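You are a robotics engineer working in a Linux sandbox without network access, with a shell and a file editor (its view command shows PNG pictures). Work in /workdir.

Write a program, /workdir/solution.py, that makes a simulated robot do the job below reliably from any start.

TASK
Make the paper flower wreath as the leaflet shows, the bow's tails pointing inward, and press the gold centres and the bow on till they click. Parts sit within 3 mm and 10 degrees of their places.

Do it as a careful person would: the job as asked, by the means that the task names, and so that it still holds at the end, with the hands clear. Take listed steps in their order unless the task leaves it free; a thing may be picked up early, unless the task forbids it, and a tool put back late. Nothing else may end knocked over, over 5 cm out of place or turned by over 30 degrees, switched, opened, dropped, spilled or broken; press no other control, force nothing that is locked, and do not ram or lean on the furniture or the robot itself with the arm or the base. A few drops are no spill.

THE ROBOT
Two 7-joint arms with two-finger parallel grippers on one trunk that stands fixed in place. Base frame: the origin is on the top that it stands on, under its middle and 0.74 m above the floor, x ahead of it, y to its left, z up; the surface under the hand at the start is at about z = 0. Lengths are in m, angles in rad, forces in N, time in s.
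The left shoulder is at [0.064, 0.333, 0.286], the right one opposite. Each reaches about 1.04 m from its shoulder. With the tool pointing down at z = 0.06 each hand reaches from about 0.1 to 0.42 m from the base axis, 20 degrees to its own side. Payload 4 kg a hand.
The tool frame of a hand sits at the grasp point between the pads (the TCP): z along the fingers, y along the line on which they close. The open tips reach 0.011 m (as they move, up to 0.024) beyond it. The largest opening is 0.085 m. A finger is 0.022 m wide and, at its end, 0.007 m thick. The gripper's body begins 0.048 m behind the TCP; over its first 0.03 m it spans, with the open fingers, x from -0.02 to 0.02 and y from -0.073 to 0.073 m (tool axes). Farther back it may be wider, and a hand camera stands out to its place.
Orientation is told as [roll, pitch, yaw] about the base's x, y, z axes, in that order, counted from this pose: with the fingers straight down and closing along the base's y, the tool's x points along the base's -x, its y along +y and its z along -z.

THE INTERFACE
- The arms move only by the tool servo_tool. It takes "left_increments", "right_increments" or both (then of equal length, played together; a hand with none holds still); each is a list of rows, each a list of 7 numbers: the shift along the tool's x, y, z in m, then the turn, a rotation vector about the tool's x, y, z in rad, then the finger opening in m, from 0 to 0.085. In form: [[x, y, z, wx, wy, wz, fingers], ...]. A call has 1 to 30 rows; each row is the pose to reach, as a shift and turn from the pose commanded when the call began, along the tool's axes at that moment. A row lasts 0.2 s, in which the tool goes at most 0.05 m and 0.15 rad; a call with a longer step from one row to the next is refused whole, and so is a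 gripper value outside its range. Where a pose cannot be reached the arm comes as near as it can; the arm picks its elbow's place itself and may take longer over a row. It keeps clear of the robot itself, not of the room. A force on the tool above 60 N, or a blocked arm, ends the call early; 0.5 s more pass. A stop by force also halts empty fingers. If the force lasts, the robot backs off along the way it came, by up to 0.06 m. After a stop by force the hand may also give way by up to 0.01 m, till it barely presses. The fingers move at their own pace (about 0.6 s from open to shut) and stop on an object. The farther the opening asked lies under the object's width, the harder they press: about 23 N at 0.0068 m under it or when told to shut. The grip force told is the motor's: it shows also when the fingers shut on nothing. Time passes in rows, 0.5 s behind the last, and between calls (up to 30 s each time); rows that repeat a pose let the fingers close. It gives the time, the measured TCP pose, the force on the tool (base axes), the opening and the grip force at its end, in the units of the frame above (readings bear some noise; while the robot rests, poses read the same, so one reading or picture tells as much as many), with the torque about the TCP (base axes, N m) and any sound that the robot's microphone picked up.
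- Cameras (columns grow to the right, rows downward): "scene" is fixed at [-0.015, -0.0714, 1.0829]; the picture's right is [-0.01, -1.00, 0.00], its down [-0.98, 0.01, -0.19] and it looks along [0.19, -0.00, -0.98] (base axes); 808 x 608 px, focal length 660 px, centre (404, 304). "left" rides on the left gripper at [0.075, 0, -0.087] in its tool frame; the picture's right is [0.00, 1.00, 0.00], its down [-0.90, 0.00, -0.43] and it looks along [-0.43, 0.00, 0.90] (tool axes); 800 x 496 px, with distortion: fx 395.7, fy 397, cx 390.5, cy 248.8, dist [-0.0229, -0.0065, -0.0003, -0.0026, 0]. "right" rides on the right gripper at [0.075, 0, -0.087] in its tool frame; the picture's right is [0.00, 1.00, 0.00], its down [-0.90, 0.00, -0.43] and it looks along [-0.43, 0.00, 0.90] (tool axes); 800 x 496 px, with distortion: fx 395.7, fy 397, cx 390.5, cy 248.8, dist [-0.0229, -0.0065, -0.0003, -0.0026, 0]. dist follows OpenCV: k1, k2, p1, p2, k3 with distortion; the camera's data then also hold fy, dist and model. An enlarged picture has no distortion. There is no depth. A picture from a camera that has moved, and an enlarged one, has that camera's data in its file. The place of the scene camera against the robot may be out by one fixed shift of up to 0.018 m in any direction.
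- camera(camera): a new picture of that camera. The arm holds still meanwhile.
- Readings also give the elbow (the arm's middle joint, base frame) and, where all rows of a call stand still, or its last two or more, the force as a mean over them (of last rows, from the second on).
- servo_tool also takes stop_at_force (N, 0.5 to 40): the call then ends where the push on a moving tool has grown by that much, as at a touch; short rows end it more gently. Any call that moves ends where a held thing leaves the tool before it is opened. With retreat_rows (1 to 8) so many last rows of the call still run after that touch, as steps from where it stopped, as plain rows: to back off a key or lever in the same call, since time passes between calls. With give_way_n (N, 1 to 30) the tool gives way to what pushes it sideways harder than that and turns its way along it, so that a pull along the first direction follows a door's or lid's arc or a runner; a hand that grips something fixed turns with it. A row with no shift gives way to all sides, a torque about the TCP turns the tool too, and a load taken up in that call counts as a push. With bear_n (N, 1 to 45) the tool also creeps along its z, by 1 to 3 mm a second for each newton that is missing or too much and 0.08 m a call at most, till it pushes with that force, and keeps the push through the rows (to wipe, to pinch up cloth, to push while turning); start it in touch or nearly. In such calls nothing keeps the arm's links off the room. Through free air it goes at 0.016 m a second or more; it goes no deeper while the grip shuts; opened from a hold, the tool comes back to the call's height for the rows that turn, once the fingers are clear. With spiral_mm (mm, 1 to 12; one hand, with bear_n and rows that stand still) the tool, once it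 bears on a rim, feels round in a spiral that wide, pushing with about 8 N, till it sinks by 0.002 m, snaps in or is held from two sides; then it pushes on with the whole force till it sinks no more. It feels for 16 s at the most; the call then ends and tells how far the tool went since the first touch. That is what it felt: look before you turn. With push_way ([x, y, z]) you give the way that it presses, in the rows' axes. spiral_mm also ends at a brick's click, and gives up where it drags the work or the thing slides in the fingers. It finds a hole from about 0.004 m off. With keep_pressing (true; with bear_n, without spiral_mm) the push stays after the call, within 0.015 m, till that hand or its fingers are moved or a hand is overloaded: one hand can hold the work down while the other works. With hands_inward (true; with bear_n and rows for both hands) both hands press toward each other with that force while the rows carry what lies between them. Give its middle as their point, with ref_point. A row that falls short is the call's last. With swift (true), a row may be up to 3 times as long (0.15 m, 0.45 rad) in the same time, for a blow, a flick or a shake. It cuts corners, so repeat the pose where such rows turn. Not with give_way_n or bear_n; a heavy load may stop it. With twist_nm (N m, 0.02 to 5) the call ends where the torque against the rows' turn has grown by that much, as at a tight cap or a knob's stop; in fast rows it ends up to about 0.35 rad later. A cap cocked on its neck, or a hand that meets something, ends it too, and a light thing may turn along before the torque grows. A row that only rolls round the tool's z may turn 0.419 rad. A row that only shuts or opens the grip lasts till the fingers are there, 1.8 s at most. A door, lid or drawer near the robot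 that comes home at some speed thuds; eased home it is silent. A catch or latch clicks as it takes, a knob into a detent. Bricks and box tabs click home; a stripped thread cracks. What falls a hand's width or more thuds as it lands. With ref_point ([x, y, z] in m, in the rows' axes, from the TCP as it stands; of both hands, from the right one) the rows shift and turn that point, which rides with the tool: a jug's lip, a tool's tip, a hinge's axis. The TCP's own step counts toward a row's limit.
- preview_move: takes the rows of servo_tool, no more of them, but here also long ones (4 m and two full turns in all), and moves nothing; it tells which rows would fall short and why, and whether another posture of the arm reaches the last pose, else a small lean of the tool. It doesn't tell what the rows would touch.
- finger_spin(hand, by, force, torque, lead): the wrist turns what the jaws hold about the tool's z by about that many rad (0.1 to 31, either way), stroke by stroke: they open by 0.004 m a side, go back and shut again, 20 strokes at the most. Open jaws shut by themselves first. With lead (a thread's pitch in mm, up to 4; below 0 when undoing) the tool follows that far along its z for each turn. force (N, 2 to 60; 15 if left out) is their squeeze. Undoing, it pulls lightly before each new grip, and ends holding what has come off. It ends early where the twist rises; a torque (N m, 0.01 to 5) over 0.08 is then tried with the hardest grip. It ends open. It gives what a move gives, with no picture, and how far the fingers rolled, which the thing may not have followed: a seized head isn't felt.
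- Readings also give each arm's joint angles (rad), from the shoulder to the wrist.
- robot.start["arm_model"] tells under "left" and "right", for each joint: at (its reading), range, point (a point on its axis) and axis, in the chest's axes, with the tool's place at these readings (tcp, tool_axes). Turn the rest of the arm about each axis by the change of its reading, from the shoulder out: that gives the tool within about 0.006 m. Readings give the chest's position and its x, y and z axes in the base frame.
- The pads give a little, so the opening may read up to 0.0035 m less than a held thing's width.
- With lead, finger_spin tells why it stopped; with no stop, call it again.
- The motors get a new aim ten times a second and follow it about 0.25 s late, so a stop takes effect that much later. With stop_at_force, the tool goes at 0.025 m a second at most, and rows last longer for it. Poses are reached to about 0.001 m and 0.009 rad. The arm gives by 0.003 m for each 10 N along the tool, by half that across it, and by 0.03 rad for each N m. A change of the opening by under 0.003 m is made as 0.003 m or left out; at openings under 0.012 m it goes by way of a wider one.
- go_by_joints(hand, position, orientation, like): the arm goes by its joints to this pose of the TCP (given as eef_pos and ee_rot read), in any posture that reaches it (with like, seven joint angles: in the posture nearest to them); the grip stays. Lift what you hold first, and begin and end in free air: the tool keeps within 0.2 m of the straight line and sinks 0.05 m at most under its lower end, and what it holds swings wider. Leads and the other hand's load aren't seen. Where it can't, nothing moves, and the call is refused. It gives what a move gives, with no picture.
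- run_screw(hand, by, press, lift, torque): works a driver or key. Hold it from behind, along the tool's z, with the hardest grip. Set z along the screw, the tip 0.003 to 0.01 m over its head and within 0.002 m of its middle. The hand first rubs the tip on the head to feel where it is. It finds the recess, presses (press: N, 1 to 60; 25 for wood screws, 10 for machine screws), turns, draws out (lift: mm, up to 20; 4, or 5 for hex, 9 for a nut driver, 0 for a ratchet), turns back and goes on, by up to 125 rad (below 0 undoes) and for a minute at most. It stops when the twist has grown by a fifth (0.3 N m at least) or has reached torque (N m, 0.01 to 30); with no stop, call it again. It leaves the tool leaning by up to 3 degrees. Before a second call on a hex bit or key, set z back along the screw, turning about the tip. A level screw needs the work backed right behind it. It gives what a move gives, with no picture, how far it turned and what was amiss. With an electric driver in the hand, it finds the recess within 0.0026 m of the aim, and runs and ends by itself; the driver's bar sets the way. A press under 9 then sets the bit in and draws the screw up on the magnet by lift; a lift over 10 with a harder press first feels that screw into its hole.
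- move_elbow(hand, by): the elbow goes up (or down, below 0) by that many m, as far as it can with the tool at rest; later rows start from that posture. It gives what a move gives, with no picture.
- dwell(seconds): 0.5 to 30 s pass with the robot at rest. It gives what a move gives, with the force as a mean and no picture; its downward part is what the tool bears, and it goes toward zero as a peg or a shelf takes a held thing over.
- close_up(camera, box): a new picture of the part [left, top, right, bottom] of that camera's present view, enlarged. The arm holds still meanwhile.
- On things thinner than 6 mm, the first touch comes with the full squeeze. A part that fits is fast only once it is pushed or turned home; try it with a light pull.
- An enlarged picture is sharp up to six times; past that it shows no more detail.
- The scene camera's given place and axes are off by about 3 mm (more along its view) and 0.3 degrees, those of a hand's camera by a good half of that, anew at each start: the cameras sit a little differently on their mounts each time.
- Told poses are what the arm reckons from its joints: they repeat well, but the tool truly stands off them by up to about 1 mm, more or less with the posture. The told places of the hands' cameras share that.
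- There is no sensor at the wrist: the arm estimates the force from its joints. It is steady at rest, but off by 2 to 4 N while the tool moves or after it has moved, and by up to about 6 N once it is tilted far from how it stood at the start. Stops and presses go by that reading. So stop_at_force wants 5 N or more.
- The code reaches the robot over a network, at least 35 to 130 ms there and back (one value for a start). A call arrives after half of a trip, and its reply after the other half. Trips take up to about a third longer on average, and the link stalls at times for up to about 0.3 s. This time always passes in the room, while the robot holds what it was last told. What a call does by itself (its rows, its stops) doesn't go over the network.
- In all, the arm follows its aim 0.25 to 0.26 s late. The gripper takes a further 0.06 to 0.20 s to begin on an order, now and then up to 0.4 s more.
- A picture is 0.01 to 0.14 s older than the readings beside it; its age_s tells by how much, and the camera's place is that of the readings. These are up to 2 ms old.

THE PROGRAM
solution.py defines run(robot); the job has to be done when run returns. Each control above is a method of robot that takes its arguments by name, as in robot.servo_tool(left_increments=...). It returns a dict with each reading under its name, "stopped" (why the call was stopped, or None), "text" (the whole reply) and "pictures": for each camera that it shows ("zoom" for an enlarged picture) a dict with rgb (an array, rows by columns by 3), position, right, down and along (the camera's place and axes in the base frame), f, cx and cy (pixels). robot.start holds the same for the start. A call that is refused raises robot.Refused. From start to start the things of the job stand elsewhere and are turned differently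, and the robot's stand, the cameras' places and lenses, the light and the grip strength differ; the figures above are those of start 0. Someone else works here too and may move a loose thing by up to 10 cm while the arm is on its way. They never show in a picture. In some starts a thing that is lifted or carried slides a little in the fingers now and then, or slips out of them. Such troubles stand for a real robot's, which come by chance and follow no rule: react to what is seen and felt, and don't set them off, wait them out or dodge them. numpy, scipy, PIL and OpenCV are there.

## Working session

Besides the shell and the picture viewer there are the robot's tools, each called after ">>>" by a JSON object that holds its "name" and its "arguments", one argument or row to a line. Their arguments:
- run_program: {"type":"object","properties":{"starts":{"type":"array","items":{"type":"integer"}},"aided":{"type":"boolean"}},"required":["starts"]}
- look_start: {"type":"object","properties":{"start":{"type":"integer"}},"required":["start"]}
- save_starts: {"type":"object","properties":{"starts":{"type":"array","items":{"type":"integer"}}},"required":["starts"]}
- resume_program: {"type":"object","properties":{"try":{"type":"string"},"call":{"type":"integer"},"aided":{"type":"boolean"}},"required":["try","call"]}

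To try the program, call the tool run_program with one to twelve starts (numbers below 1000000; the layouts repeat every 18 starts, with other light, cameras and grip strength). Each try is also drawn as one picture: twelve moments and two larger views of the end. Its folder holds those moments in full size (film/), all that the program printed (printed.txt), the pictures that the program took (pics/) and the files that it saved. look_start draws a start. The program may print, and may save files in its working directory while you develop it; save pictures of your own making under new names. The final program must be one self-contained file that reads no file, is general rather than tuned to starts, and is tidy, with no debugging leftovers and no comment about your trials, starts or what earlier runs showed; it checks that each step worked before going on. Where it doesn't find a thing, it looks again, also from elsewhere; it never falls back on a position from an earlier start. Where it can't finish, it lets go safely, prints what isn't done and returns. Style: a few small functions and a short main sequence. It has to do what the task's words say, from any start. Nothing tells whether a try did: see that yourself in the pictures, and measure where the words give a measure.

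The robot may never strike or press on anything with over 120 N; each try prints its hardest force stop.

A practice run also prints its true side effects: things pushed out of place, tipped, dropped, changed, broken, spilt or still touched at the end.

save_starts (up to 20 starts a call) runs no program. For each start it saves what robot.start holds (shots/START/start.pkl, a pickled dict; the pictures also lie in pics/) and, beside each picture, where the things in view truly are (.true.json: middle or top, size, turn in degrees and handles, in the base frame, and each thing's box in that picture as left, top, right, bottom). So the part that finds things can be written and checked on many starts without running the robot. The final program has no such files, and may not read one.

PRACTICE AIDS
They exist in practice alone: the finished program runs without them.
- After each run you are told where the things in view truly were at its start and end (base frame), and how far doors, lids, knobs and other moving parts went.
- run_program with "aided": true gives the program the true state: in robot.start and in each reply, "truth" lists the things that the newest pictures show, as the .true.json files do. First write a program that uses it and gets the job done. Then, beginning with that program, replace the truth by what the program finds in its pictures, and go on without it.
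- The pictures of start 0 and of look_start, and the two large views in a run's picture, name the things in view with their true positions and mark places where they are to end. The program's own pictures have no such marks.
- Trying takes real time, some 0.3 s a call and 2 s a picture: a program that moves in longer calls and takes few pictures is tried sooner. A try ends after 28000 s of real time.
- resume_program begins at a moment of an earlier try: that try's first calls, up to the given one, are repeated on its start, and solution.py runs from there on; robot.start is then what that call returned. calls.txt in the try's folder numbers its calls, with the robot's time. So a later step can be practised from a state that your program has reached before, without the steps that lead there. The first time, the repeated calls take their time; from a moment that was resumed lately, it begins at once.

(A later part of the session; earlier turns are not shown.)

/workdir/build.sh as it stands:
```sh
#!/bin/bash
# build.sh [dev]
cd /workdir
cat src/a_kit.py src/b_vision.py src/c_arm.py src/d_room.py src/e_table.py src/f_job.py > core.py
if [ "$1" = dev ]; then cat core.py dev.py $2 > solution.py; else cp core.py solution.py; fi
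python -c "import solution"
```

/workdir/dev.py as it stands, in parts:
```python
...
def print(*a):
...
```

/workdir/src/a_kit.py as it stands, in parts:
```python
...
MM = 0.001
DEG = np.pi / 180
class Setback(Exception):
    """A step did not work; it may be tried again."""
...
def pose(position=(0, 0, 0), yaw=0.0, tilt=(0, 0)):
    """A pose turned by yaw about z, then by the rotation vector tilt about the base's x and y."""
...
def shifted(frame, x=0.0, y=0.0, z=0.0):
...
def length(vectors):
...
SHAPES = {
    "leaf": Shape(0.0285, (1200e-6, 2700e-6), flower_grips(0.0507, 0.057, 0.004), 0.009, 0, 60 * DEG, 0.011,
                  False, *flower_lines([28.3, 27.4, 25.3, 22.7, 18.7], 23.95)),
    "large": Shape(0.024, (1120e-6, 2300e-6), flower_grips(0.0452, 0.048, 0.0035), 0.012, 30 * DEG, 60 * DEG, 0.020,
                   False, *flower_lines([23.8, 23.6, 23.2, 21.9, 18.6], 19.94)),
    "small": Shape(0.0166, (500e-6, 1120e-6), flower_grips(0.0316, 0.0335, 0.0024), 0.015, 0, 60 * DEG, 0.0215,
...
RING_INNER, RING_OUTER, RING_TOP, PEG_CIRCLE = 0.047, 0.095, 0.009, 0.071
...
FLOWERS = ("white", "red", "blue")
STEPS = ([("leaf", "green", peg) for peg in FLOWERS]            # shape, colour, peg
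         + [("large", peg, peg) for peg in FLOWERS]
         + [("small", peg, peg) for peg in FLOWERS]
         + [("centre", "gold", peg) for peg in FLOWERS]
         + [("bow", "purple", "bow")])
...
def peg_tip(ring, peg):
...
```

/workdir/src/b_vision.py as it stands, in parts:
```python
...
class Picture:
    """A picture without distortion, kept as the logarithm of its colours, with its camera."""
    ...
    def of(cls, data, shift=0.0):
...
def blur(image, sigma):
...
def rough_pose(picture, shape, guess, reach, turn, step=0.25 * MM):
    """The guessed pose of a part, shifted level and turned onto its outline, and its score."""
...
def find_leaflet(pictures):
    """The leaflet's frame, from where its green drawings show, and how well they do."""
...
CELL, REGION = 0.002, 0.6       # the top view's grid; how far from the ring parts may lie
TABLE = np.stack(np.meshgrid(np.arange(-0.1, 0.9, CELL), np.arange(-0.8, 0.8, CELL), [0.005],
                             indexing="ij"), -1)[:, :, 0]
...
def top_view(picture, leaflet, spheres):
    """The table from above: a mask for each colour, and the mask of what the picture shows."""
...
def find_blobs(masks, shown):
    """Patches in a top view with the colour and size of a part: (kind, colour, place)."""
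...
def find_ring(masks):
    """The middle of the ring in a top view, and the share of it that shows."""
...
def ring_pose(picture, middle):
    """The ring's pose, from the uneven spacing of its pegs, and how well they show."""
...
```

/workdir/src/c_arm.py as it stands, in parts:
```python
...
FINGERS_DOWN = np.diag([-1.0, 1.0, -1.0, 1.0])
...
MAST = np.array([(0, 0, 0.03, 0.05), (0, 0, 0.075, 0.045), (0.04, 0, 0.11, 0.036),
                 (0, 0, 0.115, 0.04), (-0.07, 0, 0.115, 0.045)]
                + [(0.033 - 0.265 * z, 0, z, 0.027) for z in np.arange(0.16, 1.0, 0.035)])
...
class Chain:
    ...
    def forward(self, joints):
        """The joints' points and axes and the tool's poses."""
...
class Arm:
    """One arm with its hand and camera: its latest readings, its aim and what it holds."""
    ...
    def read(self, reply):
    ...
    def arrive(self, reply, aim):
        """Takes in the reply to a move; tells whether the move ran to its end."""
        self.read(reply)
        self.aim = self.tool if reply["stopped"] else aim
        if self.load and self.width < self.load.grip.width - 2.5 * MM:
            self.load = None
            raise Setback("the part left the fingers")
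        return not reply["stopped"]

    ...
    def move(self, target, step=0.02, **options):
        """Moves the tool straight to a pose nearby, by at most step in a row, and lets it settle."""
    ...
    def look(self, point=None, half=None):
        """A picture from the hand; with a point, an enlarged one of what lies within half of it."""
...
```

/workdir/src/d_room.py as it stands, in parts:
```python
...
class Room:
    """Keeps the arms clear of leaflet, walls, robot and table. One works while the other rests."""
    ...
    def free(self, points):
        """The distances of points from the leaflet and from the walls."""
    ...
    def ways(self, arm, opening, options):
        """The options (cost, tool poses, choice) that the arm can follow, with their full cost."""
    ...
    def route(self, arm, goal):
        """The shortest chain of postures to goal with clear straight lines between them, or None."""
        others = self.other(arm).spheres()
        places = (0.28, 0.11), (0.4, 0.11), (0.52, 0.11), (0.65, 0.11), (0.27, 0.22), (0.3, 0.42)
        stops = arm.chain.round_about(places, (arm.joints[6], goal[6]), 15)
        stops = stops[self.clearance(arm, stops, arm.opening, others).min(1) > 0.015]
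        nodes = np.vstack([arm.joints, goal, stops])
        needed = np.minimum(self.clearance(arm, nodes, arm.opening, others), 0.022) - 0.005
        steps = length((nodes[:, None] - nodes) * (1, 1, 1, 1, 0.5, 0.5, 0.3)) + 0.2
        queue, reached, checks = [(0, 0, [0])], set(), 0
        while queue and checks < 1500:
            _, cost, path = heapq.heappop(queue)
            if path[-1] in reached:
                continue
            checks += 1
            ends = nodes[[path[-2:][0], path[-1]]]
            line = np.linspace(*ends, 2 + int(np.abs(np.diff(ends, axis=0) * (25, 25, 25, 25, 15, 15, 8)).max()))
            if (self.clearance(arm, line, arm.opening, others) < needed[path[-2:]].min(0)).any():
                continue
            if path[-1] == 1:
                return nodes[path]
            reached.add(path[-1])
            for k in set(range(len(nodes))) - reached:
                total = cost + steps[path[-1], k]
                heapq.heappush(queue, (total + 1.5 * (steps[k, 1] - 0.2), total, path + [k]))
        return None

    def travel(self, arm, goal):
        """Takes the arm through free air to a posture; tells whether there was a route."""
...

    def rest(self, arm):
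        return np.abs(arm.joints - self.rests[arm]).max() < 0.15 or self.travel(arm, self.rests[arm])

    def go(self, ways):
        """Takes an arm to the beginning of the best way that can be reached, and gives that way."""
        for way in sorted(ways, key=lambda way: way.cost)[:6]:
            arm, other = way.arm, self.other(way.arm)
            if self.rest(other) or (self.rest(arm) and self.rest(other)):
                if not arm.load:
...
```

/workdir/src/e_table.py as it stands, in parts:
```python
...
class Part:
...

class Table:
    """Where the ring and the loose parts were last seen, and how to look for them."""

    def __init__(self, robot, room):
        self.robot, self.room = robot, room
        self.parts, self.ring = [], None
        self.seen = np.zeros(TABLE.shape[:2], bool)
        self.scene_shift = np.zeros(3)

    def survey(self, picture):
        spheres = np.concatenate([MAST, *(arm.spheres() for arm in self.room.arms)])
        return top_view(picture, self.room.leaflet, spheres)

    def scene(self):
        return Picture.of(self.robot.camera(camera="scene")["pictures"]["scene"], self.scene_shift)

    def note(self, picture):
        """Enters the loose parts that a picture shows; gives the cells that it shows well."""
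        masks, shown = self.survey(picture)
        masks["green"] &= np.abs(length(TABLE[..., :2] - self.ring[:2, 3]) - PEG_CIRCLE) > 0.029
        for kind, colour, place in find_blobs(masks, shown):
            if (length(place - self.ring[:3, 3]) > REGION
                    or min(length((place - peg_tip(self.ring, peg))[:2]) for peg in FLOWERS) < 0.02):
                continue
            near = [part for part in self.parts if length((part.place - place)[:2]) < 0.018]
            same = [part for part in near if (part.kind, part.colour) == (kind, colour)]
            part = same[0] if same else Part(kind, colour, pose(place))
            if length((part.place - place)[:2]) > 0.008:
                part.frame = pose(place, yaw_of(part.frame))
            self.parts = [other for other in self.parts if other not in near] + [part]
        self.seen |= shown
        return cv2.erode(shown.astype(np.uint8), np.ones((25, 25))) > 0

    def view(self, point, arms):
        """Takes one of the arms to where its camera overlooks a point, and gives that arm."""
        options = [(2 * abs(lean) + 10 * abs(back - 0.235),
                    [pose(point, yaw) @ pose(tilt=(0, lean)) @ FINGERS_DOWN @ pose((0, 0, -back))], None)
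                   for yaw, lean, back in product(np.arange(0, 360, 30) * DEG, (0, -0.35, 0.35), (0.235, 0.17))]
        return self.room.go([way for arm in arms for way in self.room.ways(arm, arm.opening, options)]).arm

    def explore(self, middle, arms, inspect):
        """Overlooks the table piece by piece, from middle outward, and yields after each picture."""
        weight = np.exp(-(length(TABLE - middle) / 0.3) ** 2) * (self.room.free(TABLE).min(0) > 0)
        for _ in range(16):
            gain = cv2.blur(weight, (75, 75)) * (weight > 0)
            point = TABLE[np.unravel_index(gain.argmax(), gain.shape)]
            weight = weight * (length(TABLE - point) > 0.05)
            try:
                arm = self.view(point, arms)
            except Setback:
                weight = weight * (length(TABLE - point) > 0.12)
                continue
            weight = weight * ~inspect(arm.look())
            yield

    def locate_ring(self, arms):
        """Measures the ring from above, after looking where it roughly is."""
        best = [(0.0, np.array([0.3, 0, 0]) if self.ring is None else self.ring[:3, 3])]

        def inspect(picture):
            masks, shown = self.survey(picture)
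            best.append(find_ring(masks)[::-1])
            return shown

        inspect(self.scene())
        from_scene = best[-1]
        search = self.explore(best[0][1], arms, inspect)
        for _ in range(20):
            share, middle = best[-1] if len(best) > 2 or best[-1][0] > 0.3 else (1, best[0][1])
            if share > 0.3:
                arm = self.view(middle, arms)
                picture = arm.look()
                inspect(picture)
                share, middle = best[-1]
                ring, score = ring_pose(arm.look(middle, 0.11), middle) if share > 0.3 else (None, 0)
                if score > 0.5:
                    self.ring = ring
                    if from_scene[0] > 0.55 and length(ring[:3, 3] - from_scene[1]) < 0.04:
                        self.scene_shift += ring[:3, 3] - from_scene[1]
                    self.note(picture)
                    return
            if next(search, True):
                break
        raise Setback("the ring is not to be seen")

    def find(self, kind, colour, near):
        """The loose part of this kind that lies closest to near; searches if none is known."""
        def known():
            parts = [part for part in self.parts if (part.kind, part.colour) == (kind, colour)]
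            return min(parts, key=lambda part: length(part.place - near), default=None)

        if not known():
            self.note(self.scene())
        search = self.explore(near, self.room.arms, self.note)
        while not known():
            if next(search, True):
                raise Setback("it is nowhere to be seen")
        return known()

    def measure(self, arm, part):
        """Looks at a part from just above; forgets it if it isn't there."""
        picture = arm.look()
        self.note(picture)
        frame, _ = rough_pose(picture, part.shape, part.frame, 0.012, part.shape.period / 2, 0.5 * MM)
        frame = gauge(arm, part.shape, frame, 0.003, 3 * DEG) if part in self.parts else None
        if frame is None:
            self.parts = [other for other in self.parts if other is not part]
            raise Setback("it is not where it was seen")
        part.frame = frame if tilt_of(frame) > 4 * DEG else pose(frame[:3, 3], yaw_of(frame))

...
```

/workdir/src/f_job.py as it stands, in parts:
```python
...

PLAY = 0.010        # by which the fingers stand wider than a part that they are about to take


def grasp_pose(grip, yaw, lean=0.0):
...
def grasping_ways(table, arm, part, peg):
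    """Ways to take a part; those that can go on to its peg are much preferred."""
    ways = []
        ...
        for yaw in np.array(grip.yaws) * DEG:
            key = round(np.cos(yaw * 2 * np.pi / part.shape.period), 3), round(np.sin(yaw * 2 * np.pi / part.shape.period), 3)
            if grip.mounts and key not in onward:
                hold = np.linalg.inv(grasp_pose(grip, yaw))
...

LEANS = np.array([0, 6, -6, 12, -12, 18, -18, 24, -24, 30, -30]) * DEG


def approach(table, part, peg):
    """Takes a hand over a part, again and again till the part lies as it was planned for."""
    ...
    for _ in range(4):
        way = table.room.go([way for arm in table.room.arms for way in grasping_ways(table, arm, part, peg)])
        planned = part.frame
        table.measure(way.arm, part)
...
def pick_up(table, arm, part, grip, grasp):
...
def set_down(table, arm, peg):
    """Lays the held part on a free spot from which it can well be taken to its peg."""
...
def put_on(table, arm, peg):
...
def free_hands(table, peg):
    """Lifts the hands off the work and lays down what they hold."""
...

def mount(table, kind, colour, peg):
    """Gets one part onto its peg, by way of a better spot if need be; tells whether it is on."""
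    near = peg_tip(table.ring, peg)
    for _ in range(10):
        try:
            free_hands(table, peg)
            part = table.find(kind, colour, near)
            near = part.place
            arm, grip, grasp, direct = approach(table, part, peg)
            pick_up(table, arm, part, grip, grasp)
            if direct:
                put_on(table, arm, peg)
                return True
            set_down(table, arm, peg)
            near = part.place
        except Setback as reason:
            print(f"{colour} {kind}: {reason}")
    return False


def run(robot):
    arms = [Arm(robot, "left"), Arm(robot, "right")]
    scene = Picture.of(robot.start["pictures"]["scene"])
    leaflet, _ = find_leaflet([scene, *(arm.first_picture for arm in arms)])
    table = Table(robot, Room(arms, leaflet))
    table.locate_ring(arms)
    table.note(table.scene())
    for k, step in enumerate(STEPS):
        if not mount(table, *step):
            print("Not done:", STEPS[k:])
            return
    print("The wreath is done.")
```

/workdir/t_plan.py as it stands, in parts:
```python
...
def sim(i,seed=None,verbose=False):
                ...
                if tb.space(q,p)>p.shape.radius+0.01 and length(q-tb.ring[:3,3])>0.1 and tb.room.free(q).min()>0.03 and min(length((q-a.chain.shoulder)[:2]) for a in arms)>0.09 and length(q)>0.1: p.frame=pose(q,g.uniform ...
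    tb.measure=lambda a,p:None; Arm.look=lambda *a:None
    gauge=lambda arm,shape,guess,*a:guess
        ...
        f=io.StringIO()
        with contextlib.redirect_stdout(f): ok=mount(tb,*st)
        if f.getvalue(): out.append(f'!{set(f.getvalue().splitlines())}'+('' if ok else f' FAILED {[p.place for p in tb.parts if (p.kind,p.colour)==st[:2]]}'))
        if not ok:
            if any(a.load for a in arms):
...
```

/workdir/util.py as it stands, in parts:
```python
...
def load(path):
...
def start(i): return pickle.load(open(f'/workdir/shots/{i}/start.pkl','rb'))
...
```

```bash
cd /workdir && python - <<'EOF'
p='src/d_room.py'; s=open(p).read()
s=s.replace('''    def rest(self, arm):
        return np.abs(arm.joints - self.rests[arm]).max() < 0.15 or self.travel(arm, self.rests[arm])
''','''    def rest(self, arm):
        points = arm.chain.forward(np.array([arm.joints, self.rests[arm]]))[0]
        return length(points[0] - points[1]).max() < 0.02 or self.travel(arm, self.rests[arm])

    def withdraw(self):
        for arm in (*self.arms, self.arms[0]):
            self.rest(arm)
''')
s=s.replace('''        steps = length((nodes[:, None] - nodes) * (1, 1, 1, 1, 0.5, 0.5, 0.3)) + 0.2
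''','''        steps = length((nodes[:, None] - nodes) * (1, 1, 1, 1, 0.5, 0.5, 0.3)) + 0.2
        if arm.load:        # is carried low
            steps[:, 2:] += 10 * (arm.chain.forward(stops)[2][:, 2, 3] - 0.11)
''')
open(p,'w').write(s)

p='src/e_table.py'; s=open(p).read()
a=s.index("class Table:"); b=s.index("    def measure(self")
s=s[:a]+'''class Table:
    """Where the ring and the loose parts were last seen, and how to look for them."""

    def __init__(self, robot, room):
        self.robot, self.room = robot, room
        self.parts, self.ring = [], pose((0.3, 0, 0))
        self.seen = np.zeros(TABLE.shape[:2], bool)
        self.scene_shift = np.zeros(3)

    def survey(self, picture):
        spheres = np.concatenate([MAST, *(arm.spheres() for arm in self.room.arms)])
        return top_view(picture, self.room.leaflet, spheres)

    def scene(self):
        return Picture.of(self.robot.camera(camera="scene")["pictures"]["scene"], self.scene_shift)

    def note(self, picture):
        """Enters the loose parts that a picture shows."""
        masks, shown = self.survey(picture)
        self.seen |= shown
        masks["green"] &= np.abs(length(TABLE[..., :2] - self.ring[:2, 3]) - PEG_CIRCLE) > 0.029
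        for kind, colour, place in find_blobs(masks, shown):
            shape = SHAPES[kind]
            known = any((part.kind, part.colour) == (kind, colour) and length((part.place - place)[:2]) < 0.012
                        for part in self.parts)
            mounted = min(length((place - peg_tip(self.ring, peg))[:2]) for peg in FLOWERS) < 0.02
            if known or mounted or length(place - self.ring[:3, 3]) > REGION:
                continue
            frame, score = rough_pose(picture, shape, pose(place), 0.01, shape.period / 2, 0.5 * MM)
            if score > 0.27:
                self.parts = [part for part in self.parts if length((part.place - place)[:2]) > 0.018]
                self.parts.append(Part(kind, colour, frame))

    def forget(self, part):
        self.parts = [other for other in self.parts if other is not part]

    def view(self, point, arms):
        """Takes one of the arms to where its camera overlooks a point, and gives that arm."""
        options = [(2 * abs(lean) + 10 * abs(back - 0.235),
                    [pose(point, yaw) @ pose(tilt=(0, lean)) @ FINGERS_DOWN @ pose((0, 0, -back))], None)
                   for yaw, lean, back in product(np.arange(0, 360, 30) * DEG, (0, -0.35, 0.35), (0.235, 0.17))]
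        return self.room.go([way for arm in arms for way in self.room.ways(arm, arm.opening, options)]).arm

    def explore(self, near, arms):
        """Yields pictures of the table piece by piece: round near first, then where none has looked."""
        weight = (np.exp(-(length(TABLE - near) / 0.12) ** 2)
                  + np.exp(-(length(TABLE - self.ring[:3, 3]) / 0.35) ** 2) * np.where(self.seen, 0.1, 0.4))
        weight *= self.room.free(TABLE).min(0) > 0
        for _ in range(16):
            gain = cv2.blur(weight, (75, 75)) * (weight > 0)
            point = TABLE[np.unravel_index(gain.argmax(), gain.shape)]
            try:
                picture = self.view(point, arms).look()
            except Setback:
                weight *= length(TABLE - point) > 0.12
                continue
            shown = cv2.erode(self.survey(picture)[1].astype(np.uint8), np.ones((25, 25))) > 0
            weight *= ~shown & (length(TABLE - point) > 0.05)
            yield picture

    def locate_ring(self, arms):
        """Measures the ring from above; that also tells how the scene camera is shifted."""
        spotted, share = find_ring(self.survey(self.scene())[0])
        for picture in self.explore(spotted if share > 0.3 else self.ring[:3, 3], arms):
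            middle, seen = find_ring(self.survey(picture)[0])
            if seen < 0.3:
                continue
            arm = self.view(middle, arms)
            middle, _ = find_ring(self.survey(arm.look())[0])
            ring, score = ring_pose(arm.look(middle, 0.11), middle)
            if score > 0.5:
                self.ring = ring
                if share > 0.55 and length(ring[:3, 3] - spotted) < 0.04:
                    self.scene_shift += ring[:3, 3] - spotted
                return
        raise Setback("the ring is not to be seen")

    def find(self, kind, colour, near):
        """The loose part of this kind that lies closest to near; searches if none is known."""
        def known():
            parts = [part for part in self.parts if (part.kind, part.colour) == (kind, colour)]
            return min(parts, key=lambda part: length(part.place - near), default=None)

        if not known():
            self.note(self.scene())
        search = self.explore(near, self.room.arms)
        while not known():
            picture = next(search, None)
            if picture is None:
                raise Setback("it is nowhere to be seen")
            self.note(picture)
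        return known()

'''+s[b:]
s=s.replace('''            self.parts = [other for other in self.parts if other is not part]
            raise Setback("it is not where it was seen")''','''            self.forget(part)
            raise Setback("it is not where it was seen")''')
open(p,'w').write(s)

p='src/f_job.py'; s=open(p).read()
s=s.replace('''LEANS = np.array([0, 6, -6, 12, -12, 18, -18, 24, -24, 30, -30]) * DEG


''','')
s=s.replace('''about to take
''','''about to take
LEANS = np.array([0, 6, -6, 12, -12, 18, -18, 24, -24, 30, -30]) * DEG      # of a hand in a tight spot
''',1)
s=s.replace('''            key = round(np.cos(yaw * 2 * np.pi / part.shape.period), 3), round(np.sin(yaw * 2 * np.pi / part.shape.period), 3)
''','''            key = round(yaw / DEG) % round(part.shape.period / DEG)
''')
s=s.replace('''        way = table.room.go([way for arm in table.room.arms for way in grasping_ways(table, arm, part, peg)])
''','''        ways = [way for arm in table.room.arms for way in grasping_ways(table, arm, part, peg)]
        if not ways:
            table.forget(part)
        way = table.room.go(ways)
''')
a=s.index("def mount(")
s=s[:a]+'''def mount(table, kind, colour, peg):
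    """Gets one part onto its peg, by way of a better spot if need be."""
    part = Part(kind, colour, pose(peg_tip(table.ring, peg)))
    for _ in range(10):
        try:
            free_hands(table, peg)
            part = table.find(kind, colour, part.place)
            arm, grip, grasp, direct = approach(table, part, peg)
            pick_up(table, arm, part, grip, grasp)
            if direct:
                return put_on(table, arm, peg)
            set_down(table, arm, peg)
        except Setback as reason:
            print(f"Trouble with the {colour} {kind}: {reason}.")
    raise Setback(f"the {colour} {kind} could not be put on")


def get_bearings(robot, arms):
    """Finds the leaflet, takes the arms out of the scene camera's view and finds ring and parts."""
    pictures = [Picture.of(robot.start["pictures"]["scene"]), *(arm.first_picture for arm in arms)]
    for _ in range(4):
        leaflet, score = find_leaflet(pictures)
        if score > 0.4:
            break
        for arm in arms:
            arm.move(shifted(arm.aim, z=0.04) @ pose(yaw=0.6))
        pictures[1:] = [arm.look() for arm in arms]
    else:
        raise Setback("the leaflet is not to be seen")
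    table = Table(robot, Room(arms, leaflet))
    table.room.withdraw()
    scene = table.scene()
    table.locate_ring(arms)
    scene.position += table.scene_shift
    table.room.leaflet, _ = find_leaflet([scene, *pictures[1:]])
    table.room.withdraw()
    table.note(table.scene())
    return table


def run(robot):
    arms, steps = [Arm(robot, "left"), Arm(robot, "right")], list(STEPS)
    try:
        table = get_bearings(robot, arms)
        while steps:
            mount(table, *steps[0])
            del steps[0]
        table.room.withdraw()
    except (Setback, robot.Refused) as reason:
        print(f"Stopping: {reason}.")
    print("Not done:", steps) if steps else print("The wreath is done.")
'''
open(p,'w').write(s)

p='src/c_arm.py'; s=open(p).read()
s=s.replace('''            self.load = None
            raise Setback("the part left the fingers")''','''            self.load.part.frame, self.load = pose((*self.tool[:2, 3], 0)), None
            raise Setback("the part left the fingers")''')
open(p,'w').write(s)

p='t_plan.py'; s=open(p).read()
s=s.replace("with contextlib.redirect_stdout(f): ok=mount(tb,*st)","""with contextlib.redirect_stdout(f):
            try: mount(tb,*st); ok=True
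            except Setback: ok=False""")
s=s.replace("tb.measure=lambda a,p:None;","tb.measure=lambda a,p:None; tb.forget=lambda p:None; tb.room.withdraw();")
open(p,'w').write(s)
EOF
./build.sh dev && time python t_plan.py 0 6 10
```

```text
0 cpu 8 swings 44 t 429 [[0.1, 0.0], [-0.9, 0.0]] | l | l | r | r* t6 r | r | r | r | r | l* t24 $7 l | l | l | l | l* t12 l R5 
6 cpu 8 swings 50 t 462 [[-0.0, 0.0], [0.4, 0.0]] | l | l R8 | l* L5 r | r | l | r | l | l | r | r | l | l* r | r 
10 cpu 9 swings 65 t 501 [[-0.0, 0.0], [0.6, 0.0]] | l | r* t6 l | l | l | r L15 | l | r* l | l | r* l | r* t12 R3 l | l | l 
real	0m26.572s
user	0m26.458s
sys	0m0.312s
```

>>> {"name": "run_program", "arguments": {
  "starts": [1,2,3,4,6,10],
  "aided": true
}}

```text
start 1: the program ran to its end; ended at 525 s after 338 calls; force stops 0; side effects: none; picture: runs/010_start1/film.png
truly, at the start (base frame, m): wreath ring middle [0.32, -0.12, 0.012], turned -90.0 degrees; leaf rosette middle [0.131, -0.085, 0.005], turned 100.0 degrees; large white flower middle [0.075, -0.217, 0.004], turned -104.0 degrees; small white flower middle [0.486, 0.204, 0.003], turned 7.0 degrees; leaf rosette middle [0.464, -0.419, 0.005], turned 165.0 degrees; large red flower middle [0.4, -0.31, 0.004], turned 144.0 degrees; small red flower middle [0.149, -0.169, 0.003], turned 157.0 degrees; leaf rosette middle [0.155, 0.157, 0.005], turned -29.0 degrees; large blue flower middle [0.3, -0.37, 0.004], turned -88.0 degrees; small blue flower middle [0.332, 0.19, 0.003], turned -18.0 degrees; gold flower centre middle [0.137, 0.012, 0.006], turned -137.0 degrees; gold flower centre middle [0.301, 0.056, 0.006], turned 156.0 degrees; gold flower centre middle [0.449, -0.133, 0.006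], turned 77.0 degrees; purple paper bow middle [0.334, -0.485, 0.006], turned 23.0 degrees; wreath leaflet middle [0.58, -0.129, 0.133], turned -93.0 degrees
truly, at the end (base frame, m): wreath ring middle [0.32, -0.118, 0.012], turned -90.0 degrees; leaf rosette middle [0.295, -0.052, 0.014], turned 90.0 degrees; large white flower middle [0.296, -0.052, 0.016], turned -58.0 degrees; small white flower middle [0.296, -0.052, 0.018], turned -30.0 degrees; leaf rosette middle [0.296, -0.185, 0.014], turned -151.0 degrees; large red flower middle [0.248, -0.118, 0.016], turned -180.0 degrees; small red flower middle [0.249, -0.119, 0.018], turned 150.0 degrees; leaf rosette middle [0.249, -0.119, 0.014], turned -30.0 degrees; large blue flower middle [0.296, -0.185, 0.016], turned 1.0 degrees; small blue flower middle [0.296, -0.185, 0.018], turned -89.0 degrees; gold flower centre middle [0.249, -0.118, 0.025], turned -147.0 degrees; gold flower centre middle [0.295, -0.052, 0.025], turned 146.0 degrees; gold flower centre middle [0.296, -0.185, 0.025], turned 47.0 degrees; purple paper bow middle [0.382, -0.118, 0.015], turned -90.0 degrees
[338] The wreath is done.

start 2: the program ran to its end; ended at 576 s after 351 calls; force stops 0; side effects: none; picture: runs/010_start2/film.png
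truly, at the start (base frame, m): wreath ring middle [0.222, 0.01, 0.012], turned -94.0 degrees; leaf rosette middle [0.335, 0.266, 0.005], turned 30.0 degrees; large white flower middle [0.254, -0.167, 0.004], turned 168.0 degrees; small white flower middle [0.317, 0.19, 0.003], turned 49.0 degrees; leaf rosette middle [0.009, -0.203, 0.005], turned -169.0 degrees; large red flower middle [0.095, 0.245, 0.004], turned -97.0 degrees; small red flower middle [0.189, -0.141, 0.003], turned 116.0 degrees; leaf rosette middle [0.257, 0.352, 0.005], turned -100.0 degrees; large blue flower middle [0.35, -0.184, 0.004], turned 70.0 degrees; small blue flower middle [0.24, 0.202, 0.003], turned -106.0 degrees; gold flower centre middle [0.192, 0.154, 0.006], turned -120.0 degrees; gold flower centre middle [0.177, 0.281, 0.006], turned -174.0 degrees; gold flower centre middle [0.376, -0.061, 0.006], turned -23.0 degrees; wreath leaflet middle [0.505, 0.011, 0.133], turned -89.0 degrees
truly, at the end (base frame, m): wreath ring middle [0.221, 0.01, 0.012], turned -94.0 degrees; leaf rosette middle [0.192, -0.055, 0.014], turned -34.0 degrees; large white flower middle [0.202, 0.078, 0.016], turned 176.0 degrees; small white flower middle [0.202, 0.078, 0.018], turned 26.0 degrees; leaf rosette middle [0.202, 0.078, 0.014], turned -94.0 degrees; large red flower middle [0.15, 0.015, 0.016], turned -63.0 degrees; small red flower middle [0.151, 0.015, 0.018], turned 86.0 degrees; leaf rosette middle [0.15, 0.015, 0.014], turned -94.0 degrees; large blue flower middle [0.192, -0.055, 0.016], turned 117.0 degrees; small blue flower middle [0.192, -0.055, 0.018], turned -94.0 degrees; gold flower centre middle [0.202, 0.078, 0.025], turned -114.0 degrees; gold flower centre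 middle [0.192, -0.055, 0.025], turned 153.0 degrees; gold flower centre middle [0.15, 0.015, 0.025], turned 24.0 degrees; purple paper bow middle [0.283, 0.005, 0.015], turned -94.0 degrees
[17] Trouble with the green leaf: it is not where it was seen.
[249] Trouble with the gold centre: it is not where it was seen.
[351] The wreath is done.

start 3: the program ran to its end; ended at 679 s after 453 calls; force stops 0; side effects: none; picture: runs/010_start3/film.png
truly, at the start (base frame, m): wreath ring middle [0.285, 0.049, 0.012], turned -82.0 degrees; leaf rosette middle [0.276, 0.221, 0.005], turned -149.0 degrees; large white flower middle [0.114, -0.049, 0.004], turned 41.0 degrees; small white flower middle [0.416, 0.337, 0.003], turned 0.0 degrees; leaf rosette middle [0.202, -0.169, 0.005], turned -79.0 degrees; large red flower middle [0.175, 0.248, 0.004], turned 116.0 degrees; small red flower middle [0.339, -0.134, 0.003], turned 18.0 degrees; leaf rosette middle [0.262, 0.312, 0.005], turned 51.0 degrees; large blue flower middle [0.092, -0.201, 0.004], turned 101.0 degrees; small blue flower middle [0.361, 0.208, 0.003], turned 107.0 degrees; gold flower centre middle [0.352, 0.357, 0.006], turned -24.0 degrees; gold flower centre middle [0.369, 0.31, 0.006], turned 155.0 degrees; gold flower centre middle [0.359, -0.197, 0.006], turned 142.0 degrees; purple paper bow middle [0.087, 0.084, 0.006], turned -46.0 degrees; wreath leaflet middle [0.53, 0.096, 0.133], turned -90.0 degrees
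truly, at the end (base frame, m): wreath ring middle [0.281, 0.047, 0.012], turned -84.0 degrees; leaf rosette middle [0.251, 0.111, 0.014], turned -144.0 degrees; large white flower middle [0.25, 0.111, 0.016], turned 67.0 degrees; small white flower middle [0.25, 0.111, 0.018], turned -23.0 degrees; leaf rosette middle [0.21, 0.04, 0.014], turned -84.0 degrees; large red flower middle [0.21, 0.04, 0.016], turned 67.0 degrees; small red flower middle [0.21, 0.04, 0.018], turned 36.0 degrees; leaf rosette middle [0.264, -0.022, 0.014], turned 96.0 degrees; large blue flower middle [0.264, -0.022, 0.016], turned 127.0 degrees; small blue flower middle [0.263, -0.022, 0.018], turned 36.0 degrees; gold flower centre middle [0.21, 0.04, 0.025], turned -128.0 degrees; gold flower centre middle [0.25, 0.111, 0.025], turned 72.0 degrees; gold flower centre middle [0.264, -0.022, 0.025], turned -162.0 degrees; purple paper bow middle [0.343, 0.053, 0.015], turned -82.0 degrees; wreath leaflet middle [0.53, 0.096, 0.133], turned -90.0 degrees
[113] Trouble with the red large: the fingers did not close on it.
[117] Trouble with the red large: it is not where it was seen.
[346] Trouble with the purple bow: it sits askew in the fingers.
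[385] Trouble with the purple bow: it sits askew in the fingers.
[423] Trouble with the purple bow: it sits askew in the fingers.
[453] The wreath is done.

start 4: the program ran to its end; ended at 773 s after 517 calls; force stops 0; side effects: none; picture: runs/010_start4/film.png
truly, at the start (base frame, m): wreath ring middle [0.262, -0.013, 0.012], turned -90.0 degrees; leaf rosette middle [0.318, 0.398, 0.005], turned 153.0 degrees; large white flower middle [0.402, -0.009, 0.004], turned -87.0 degrees; small white flower middle [0.405, 0.078, 0.003], turned -87.0 degrees; leaf rosette middle [0.072, -0.102, 0.005], turned -33.0 degrees; large red flower middle [0.334, 0.148, 0.004], turned 54.0 degrees; small red flower middle [0.311, -0.148, 0.003], turned -1.0 degrees; leaf rosette middle [0.193, 0.362, 0.005], turned 60.0 degrees; large blue flower middle [0.438, -0.255, 0.004], turned -149.0 degrees; small blue flower middle [0.04, 0.192, 0.003], turned 134.0 degrees; gold flower centre middle [0.251, 0.221, 0.006], turned -75.0 degrees; gold flower centre middle [0.132, 0.182, 0.006], turned 109.0 degrees; gold flower centre middle [0.356, -0.18, 0.006], turned 100.0 degrees; purple paper bow middle [0.131, -0.214, 0.006], turned -133.0 degrees; wreath leaflet middle [0.551, 0.03, 0.133], turned -90.0 degrees
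truly, at the end (base frame, m): wreath ring middle [0.26, -0.013, 0.012], turned -90.0 degrees; leaf rosette middle [0.236, -0.079, 0.014], turned 30.0 degrees; large white flower middle [0.236, 0.054, 0.016], turned -119.0 degrees; small white flower middle [0.236, 0.055, 0.018], turned -90.0 degrees; leaf rosette middle [0.236, 0.054, 0.014], turned -29.0 degrees; large red flower middle [0.189, -0.013, 0.016], turned 121.0 degrees; small red flower middle [0.189, -0.013, 0.018], turned -30.0 degrees; leaf rosette middle [0.19, -0.013, 0.014], turned -30.0 degrees; large blue flower middle [0.236, -0.079, 0.016], turned -119.0 degrees; small blue flower middle [0.236, -0.08, 0.018], turned 90.0 degrees; gold flower centre middle [0.236, 0.054, 0.025], turned -83.0 degrees; gold flower centre middle [0.189, -0.013, 0.025], turned 80.0 degrees; gold flower centre middle [0.236, -0.079, 0.025], turned 111.0 degrees; purple paper bow middle [0.322, -0.012, 0.015], turned -90.0 degrees
[303] Trouble with the purple bow: the fingers did not close on it.
[307] Trouble with the purple bow: it is not where it was seen.
[374] Trouble with the purple bow: it does not go on its peg.
[412] Trouble with the purple bow: it sits askew in the fingers.
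[449] Trouble with the purple bow: it sits askew in the fingers.
[486] Trouble with the purple bow: it sits askew in the fingers.
[517] The wreath is done.

start 6: the program ran to its end; ended at 1710 s after 1151 calls; force stops 0; side effects: wre bow is still touched; picture: runs/010_start6/film.png
truly, at the start (base frame, m): wreath ring middle [0.251, 0.19, 0.012], turned 126.0 degrees; leaf rosette middle [0.712, 0.212, 0.005], turned 173.0 degrees; large white flower middle [-0.001, 0.179, 0.004], turned 163.0 degrees; small white flower middle [0.632, 0.405, 0.003], turned -169.0 degrees; leaf rosette middle [0.227, -0.163, 0.005], turned -44.0 degrees; large red flower middle [0.575, 0.231, 0.004], turned 143.0 degrees; small red flower middle [0.335, 0.017, 0.003], turned 107.0 degrees; leaf rosette middle [0.511, 0.31, 0.005], turned -91.0 degrees; large blue flower middle [0.137, 0.041, 0.004], turned 135.0 degrees; small blue flower middle [0.385, 0.104, 0.003], turned 125.0 degrees; gold flower centre middle [0.371, 0.493, 0.006], turned -7.0 degrees; gold flower centre middle [0.464, 0.176, 0.006], turned 153.0 degrees; gold flower centre middle [0.458, 0.242, 0.006], turned 55.0 degrees; purple paper bow middle [0.254, -0.068, 0.006], turned 57.0 degrees; wreath leaflet middle [0.541, -0.02, 0.133], turned -134.0 degrees
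truly, at the end (base frame, m): wreath ring middle [0.219, 0.168, 0.012], turned 123.0 degrees; leaf rosette middle [0.203, 0.237, 0.014], turned 63.0 degrees; large white flower middle [0.277, 0.126, 0.016], turned 95.0 degrees; small white flower middle [0.277, 0.126, 0.018], turned 125.0 degrees; leaf rosette middle [0.279, 0.208, 0.014], turned -57.0 degrees; large red flower middle [0.279, 0.208, 0.016], turned 94.0 degrees; small red flower middle [0.279, 0.208, 0.018], turned 63.0 degrees; leaf rosette middle [0.277, 0.126, 0.014], turned -116.0 degrees; large blue flower middle [0.203, 0.237, 0.016], turned 153.0 degrees; small blue flower middle [0.203, 0.238, 0.018], turned 121.0 degrees; gold flower centre middle [0.203, 0.237, 0.025], turned -64.0 degrees; gold flower centre middle [0.276, 0.126, 0.025], turned 135.0 degrees; gold flower centre middle [0.278, 0.207, 0.025], turned -2.0 degrees; purple paper bow middle [0.168, 0.146, 0.062], turned 126.0 degrees; wreath leaflet middle [0.541, -0.02, 0.133], turned -134.0 degrees
[15] Trouble with the green leaf: it is not where it was seen.
[18] Trouble with the green leaf: it is not where it was seen.
[442] Trouble with the purple bow: it does not go on its peg.
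[520] Trouble with the purple bow: it does not go on its peg.
[599] Trouble with the purple bow: it does not go on its peg.
[678] Trouble with the purple bow: it does not go on its peg.
[757] Trouble with the purple bow: it does not go on its peg.
[836] Trouble with the purple bow: it does not go on its peg.
[914] Trouble with the purple bow: it does not go on its peg.
[993] Trouble with the purple bow: it does not go on its peg.
[1072] Trouble with the purple bow: it does not go on its peg.
[1151] Trouble with the purple bow: it does not go on its peg.
[1151] Stopping: the purple bow could not be put on.
[1151] Not done: [('bow', 'purple', 'bow')]

start 10: the program ran to its end; ended at 612 s after 393 calls; force stops 0; side effects: none; picture: runs/010_start10/film.png
truly, at the start (base frame, m): wreath ring middle [0.37, 0.235, 0.012], turned -133.0 degrees; leaf rosette middle [0.426, 0.407, 0.005], turned 19.0 degrees; small white flower middle [0.514, 0.306, 0.003], turned 104.0 degrees; leaf rosette middle [0.18, 0.35, 0.005], turned -16.0 degrees; large red flower middle [0.589, 0.382, 0.004], turned 156.0 degrees; small red flower middle [0.167, 0.219, 0.003], turned -44.0 degrees; leaf rosette middle [0.368, 0.523, 0.005], turned -152.0 degrees; large blue flower middle [0.319, -0.105, 0.004], turned 88.0 degrees; small blue flower middle [0.688, 0.405, 0.003], turned -130.0 degrees; gold flower centre middle [0.205, 0.265, 0.006], turned 114.0 degrees; gold flower centre middle [0.601, 0.568, 0.006], turned 64.0 degrees; gold flower centre middle [0.079, 0.248, 0.006], turned 10.0 degrees; purple paper bow middle [0.281, -0.013, 0.006], turned 139.0 degrees; wreath leaflet middle [0.55, 0.072, 0.133], turned -134.0 degrees
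truly, at the end (base frame, m): wreath ring middle [0.37, 0.235, 0.012], turned -133.0 degrees; leaf rosette middle [0.318, 0.284, 0.014], turned -13.0 degrees; large white flower middle [0.398, 0.301, 0.016], turned 17.0 degrees; small white flower middle [0.398, 0.3, 0.018], turned 107.0 degrees; leaf rosette middle [0.398, 0.301, 0.014], turned 106.0 degrees; large red flower middle [0.319, 0.284, 0.016], turned 137.0 degrees; small red flower middle [0.318, 0.284, 0.018], turned -14.0 degrees; leaf rosette middle [0.306, 0.203, 0.014], turned 167.0 degrees; large blue flower middle [0.306, 0.204, 0.016], turned 76.0 degrees; small blue flower middle [0.306, 0.204, 0.018], turned 167.0 degrees; gold flower centre middle [0.398, 0.3, 0.025], turned 179.0 degrees; gold flower centre middle [0.306, 0.203, 0.025], turned 11.0 degrees; gold flower centre middle [0.318, 0.284, 0.025], turned 37.0 degrees; purple paper bow middle [0.415, 0.193, 0.015], turned -133.0 degrees
[15] Trouble with the green leaf: it is not where it was seen.
[295] Trouble with the gold centre: the right arm refused a move: it found no way there; nothing moved.
[296] Trouble with the gold centre: the right arm refused a move: it found no way there; nothing moved.
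[297] Trouble with the gold centre: the right arm refused a move: it found no way there; nothing moved.
[393] The wreath is done.
```

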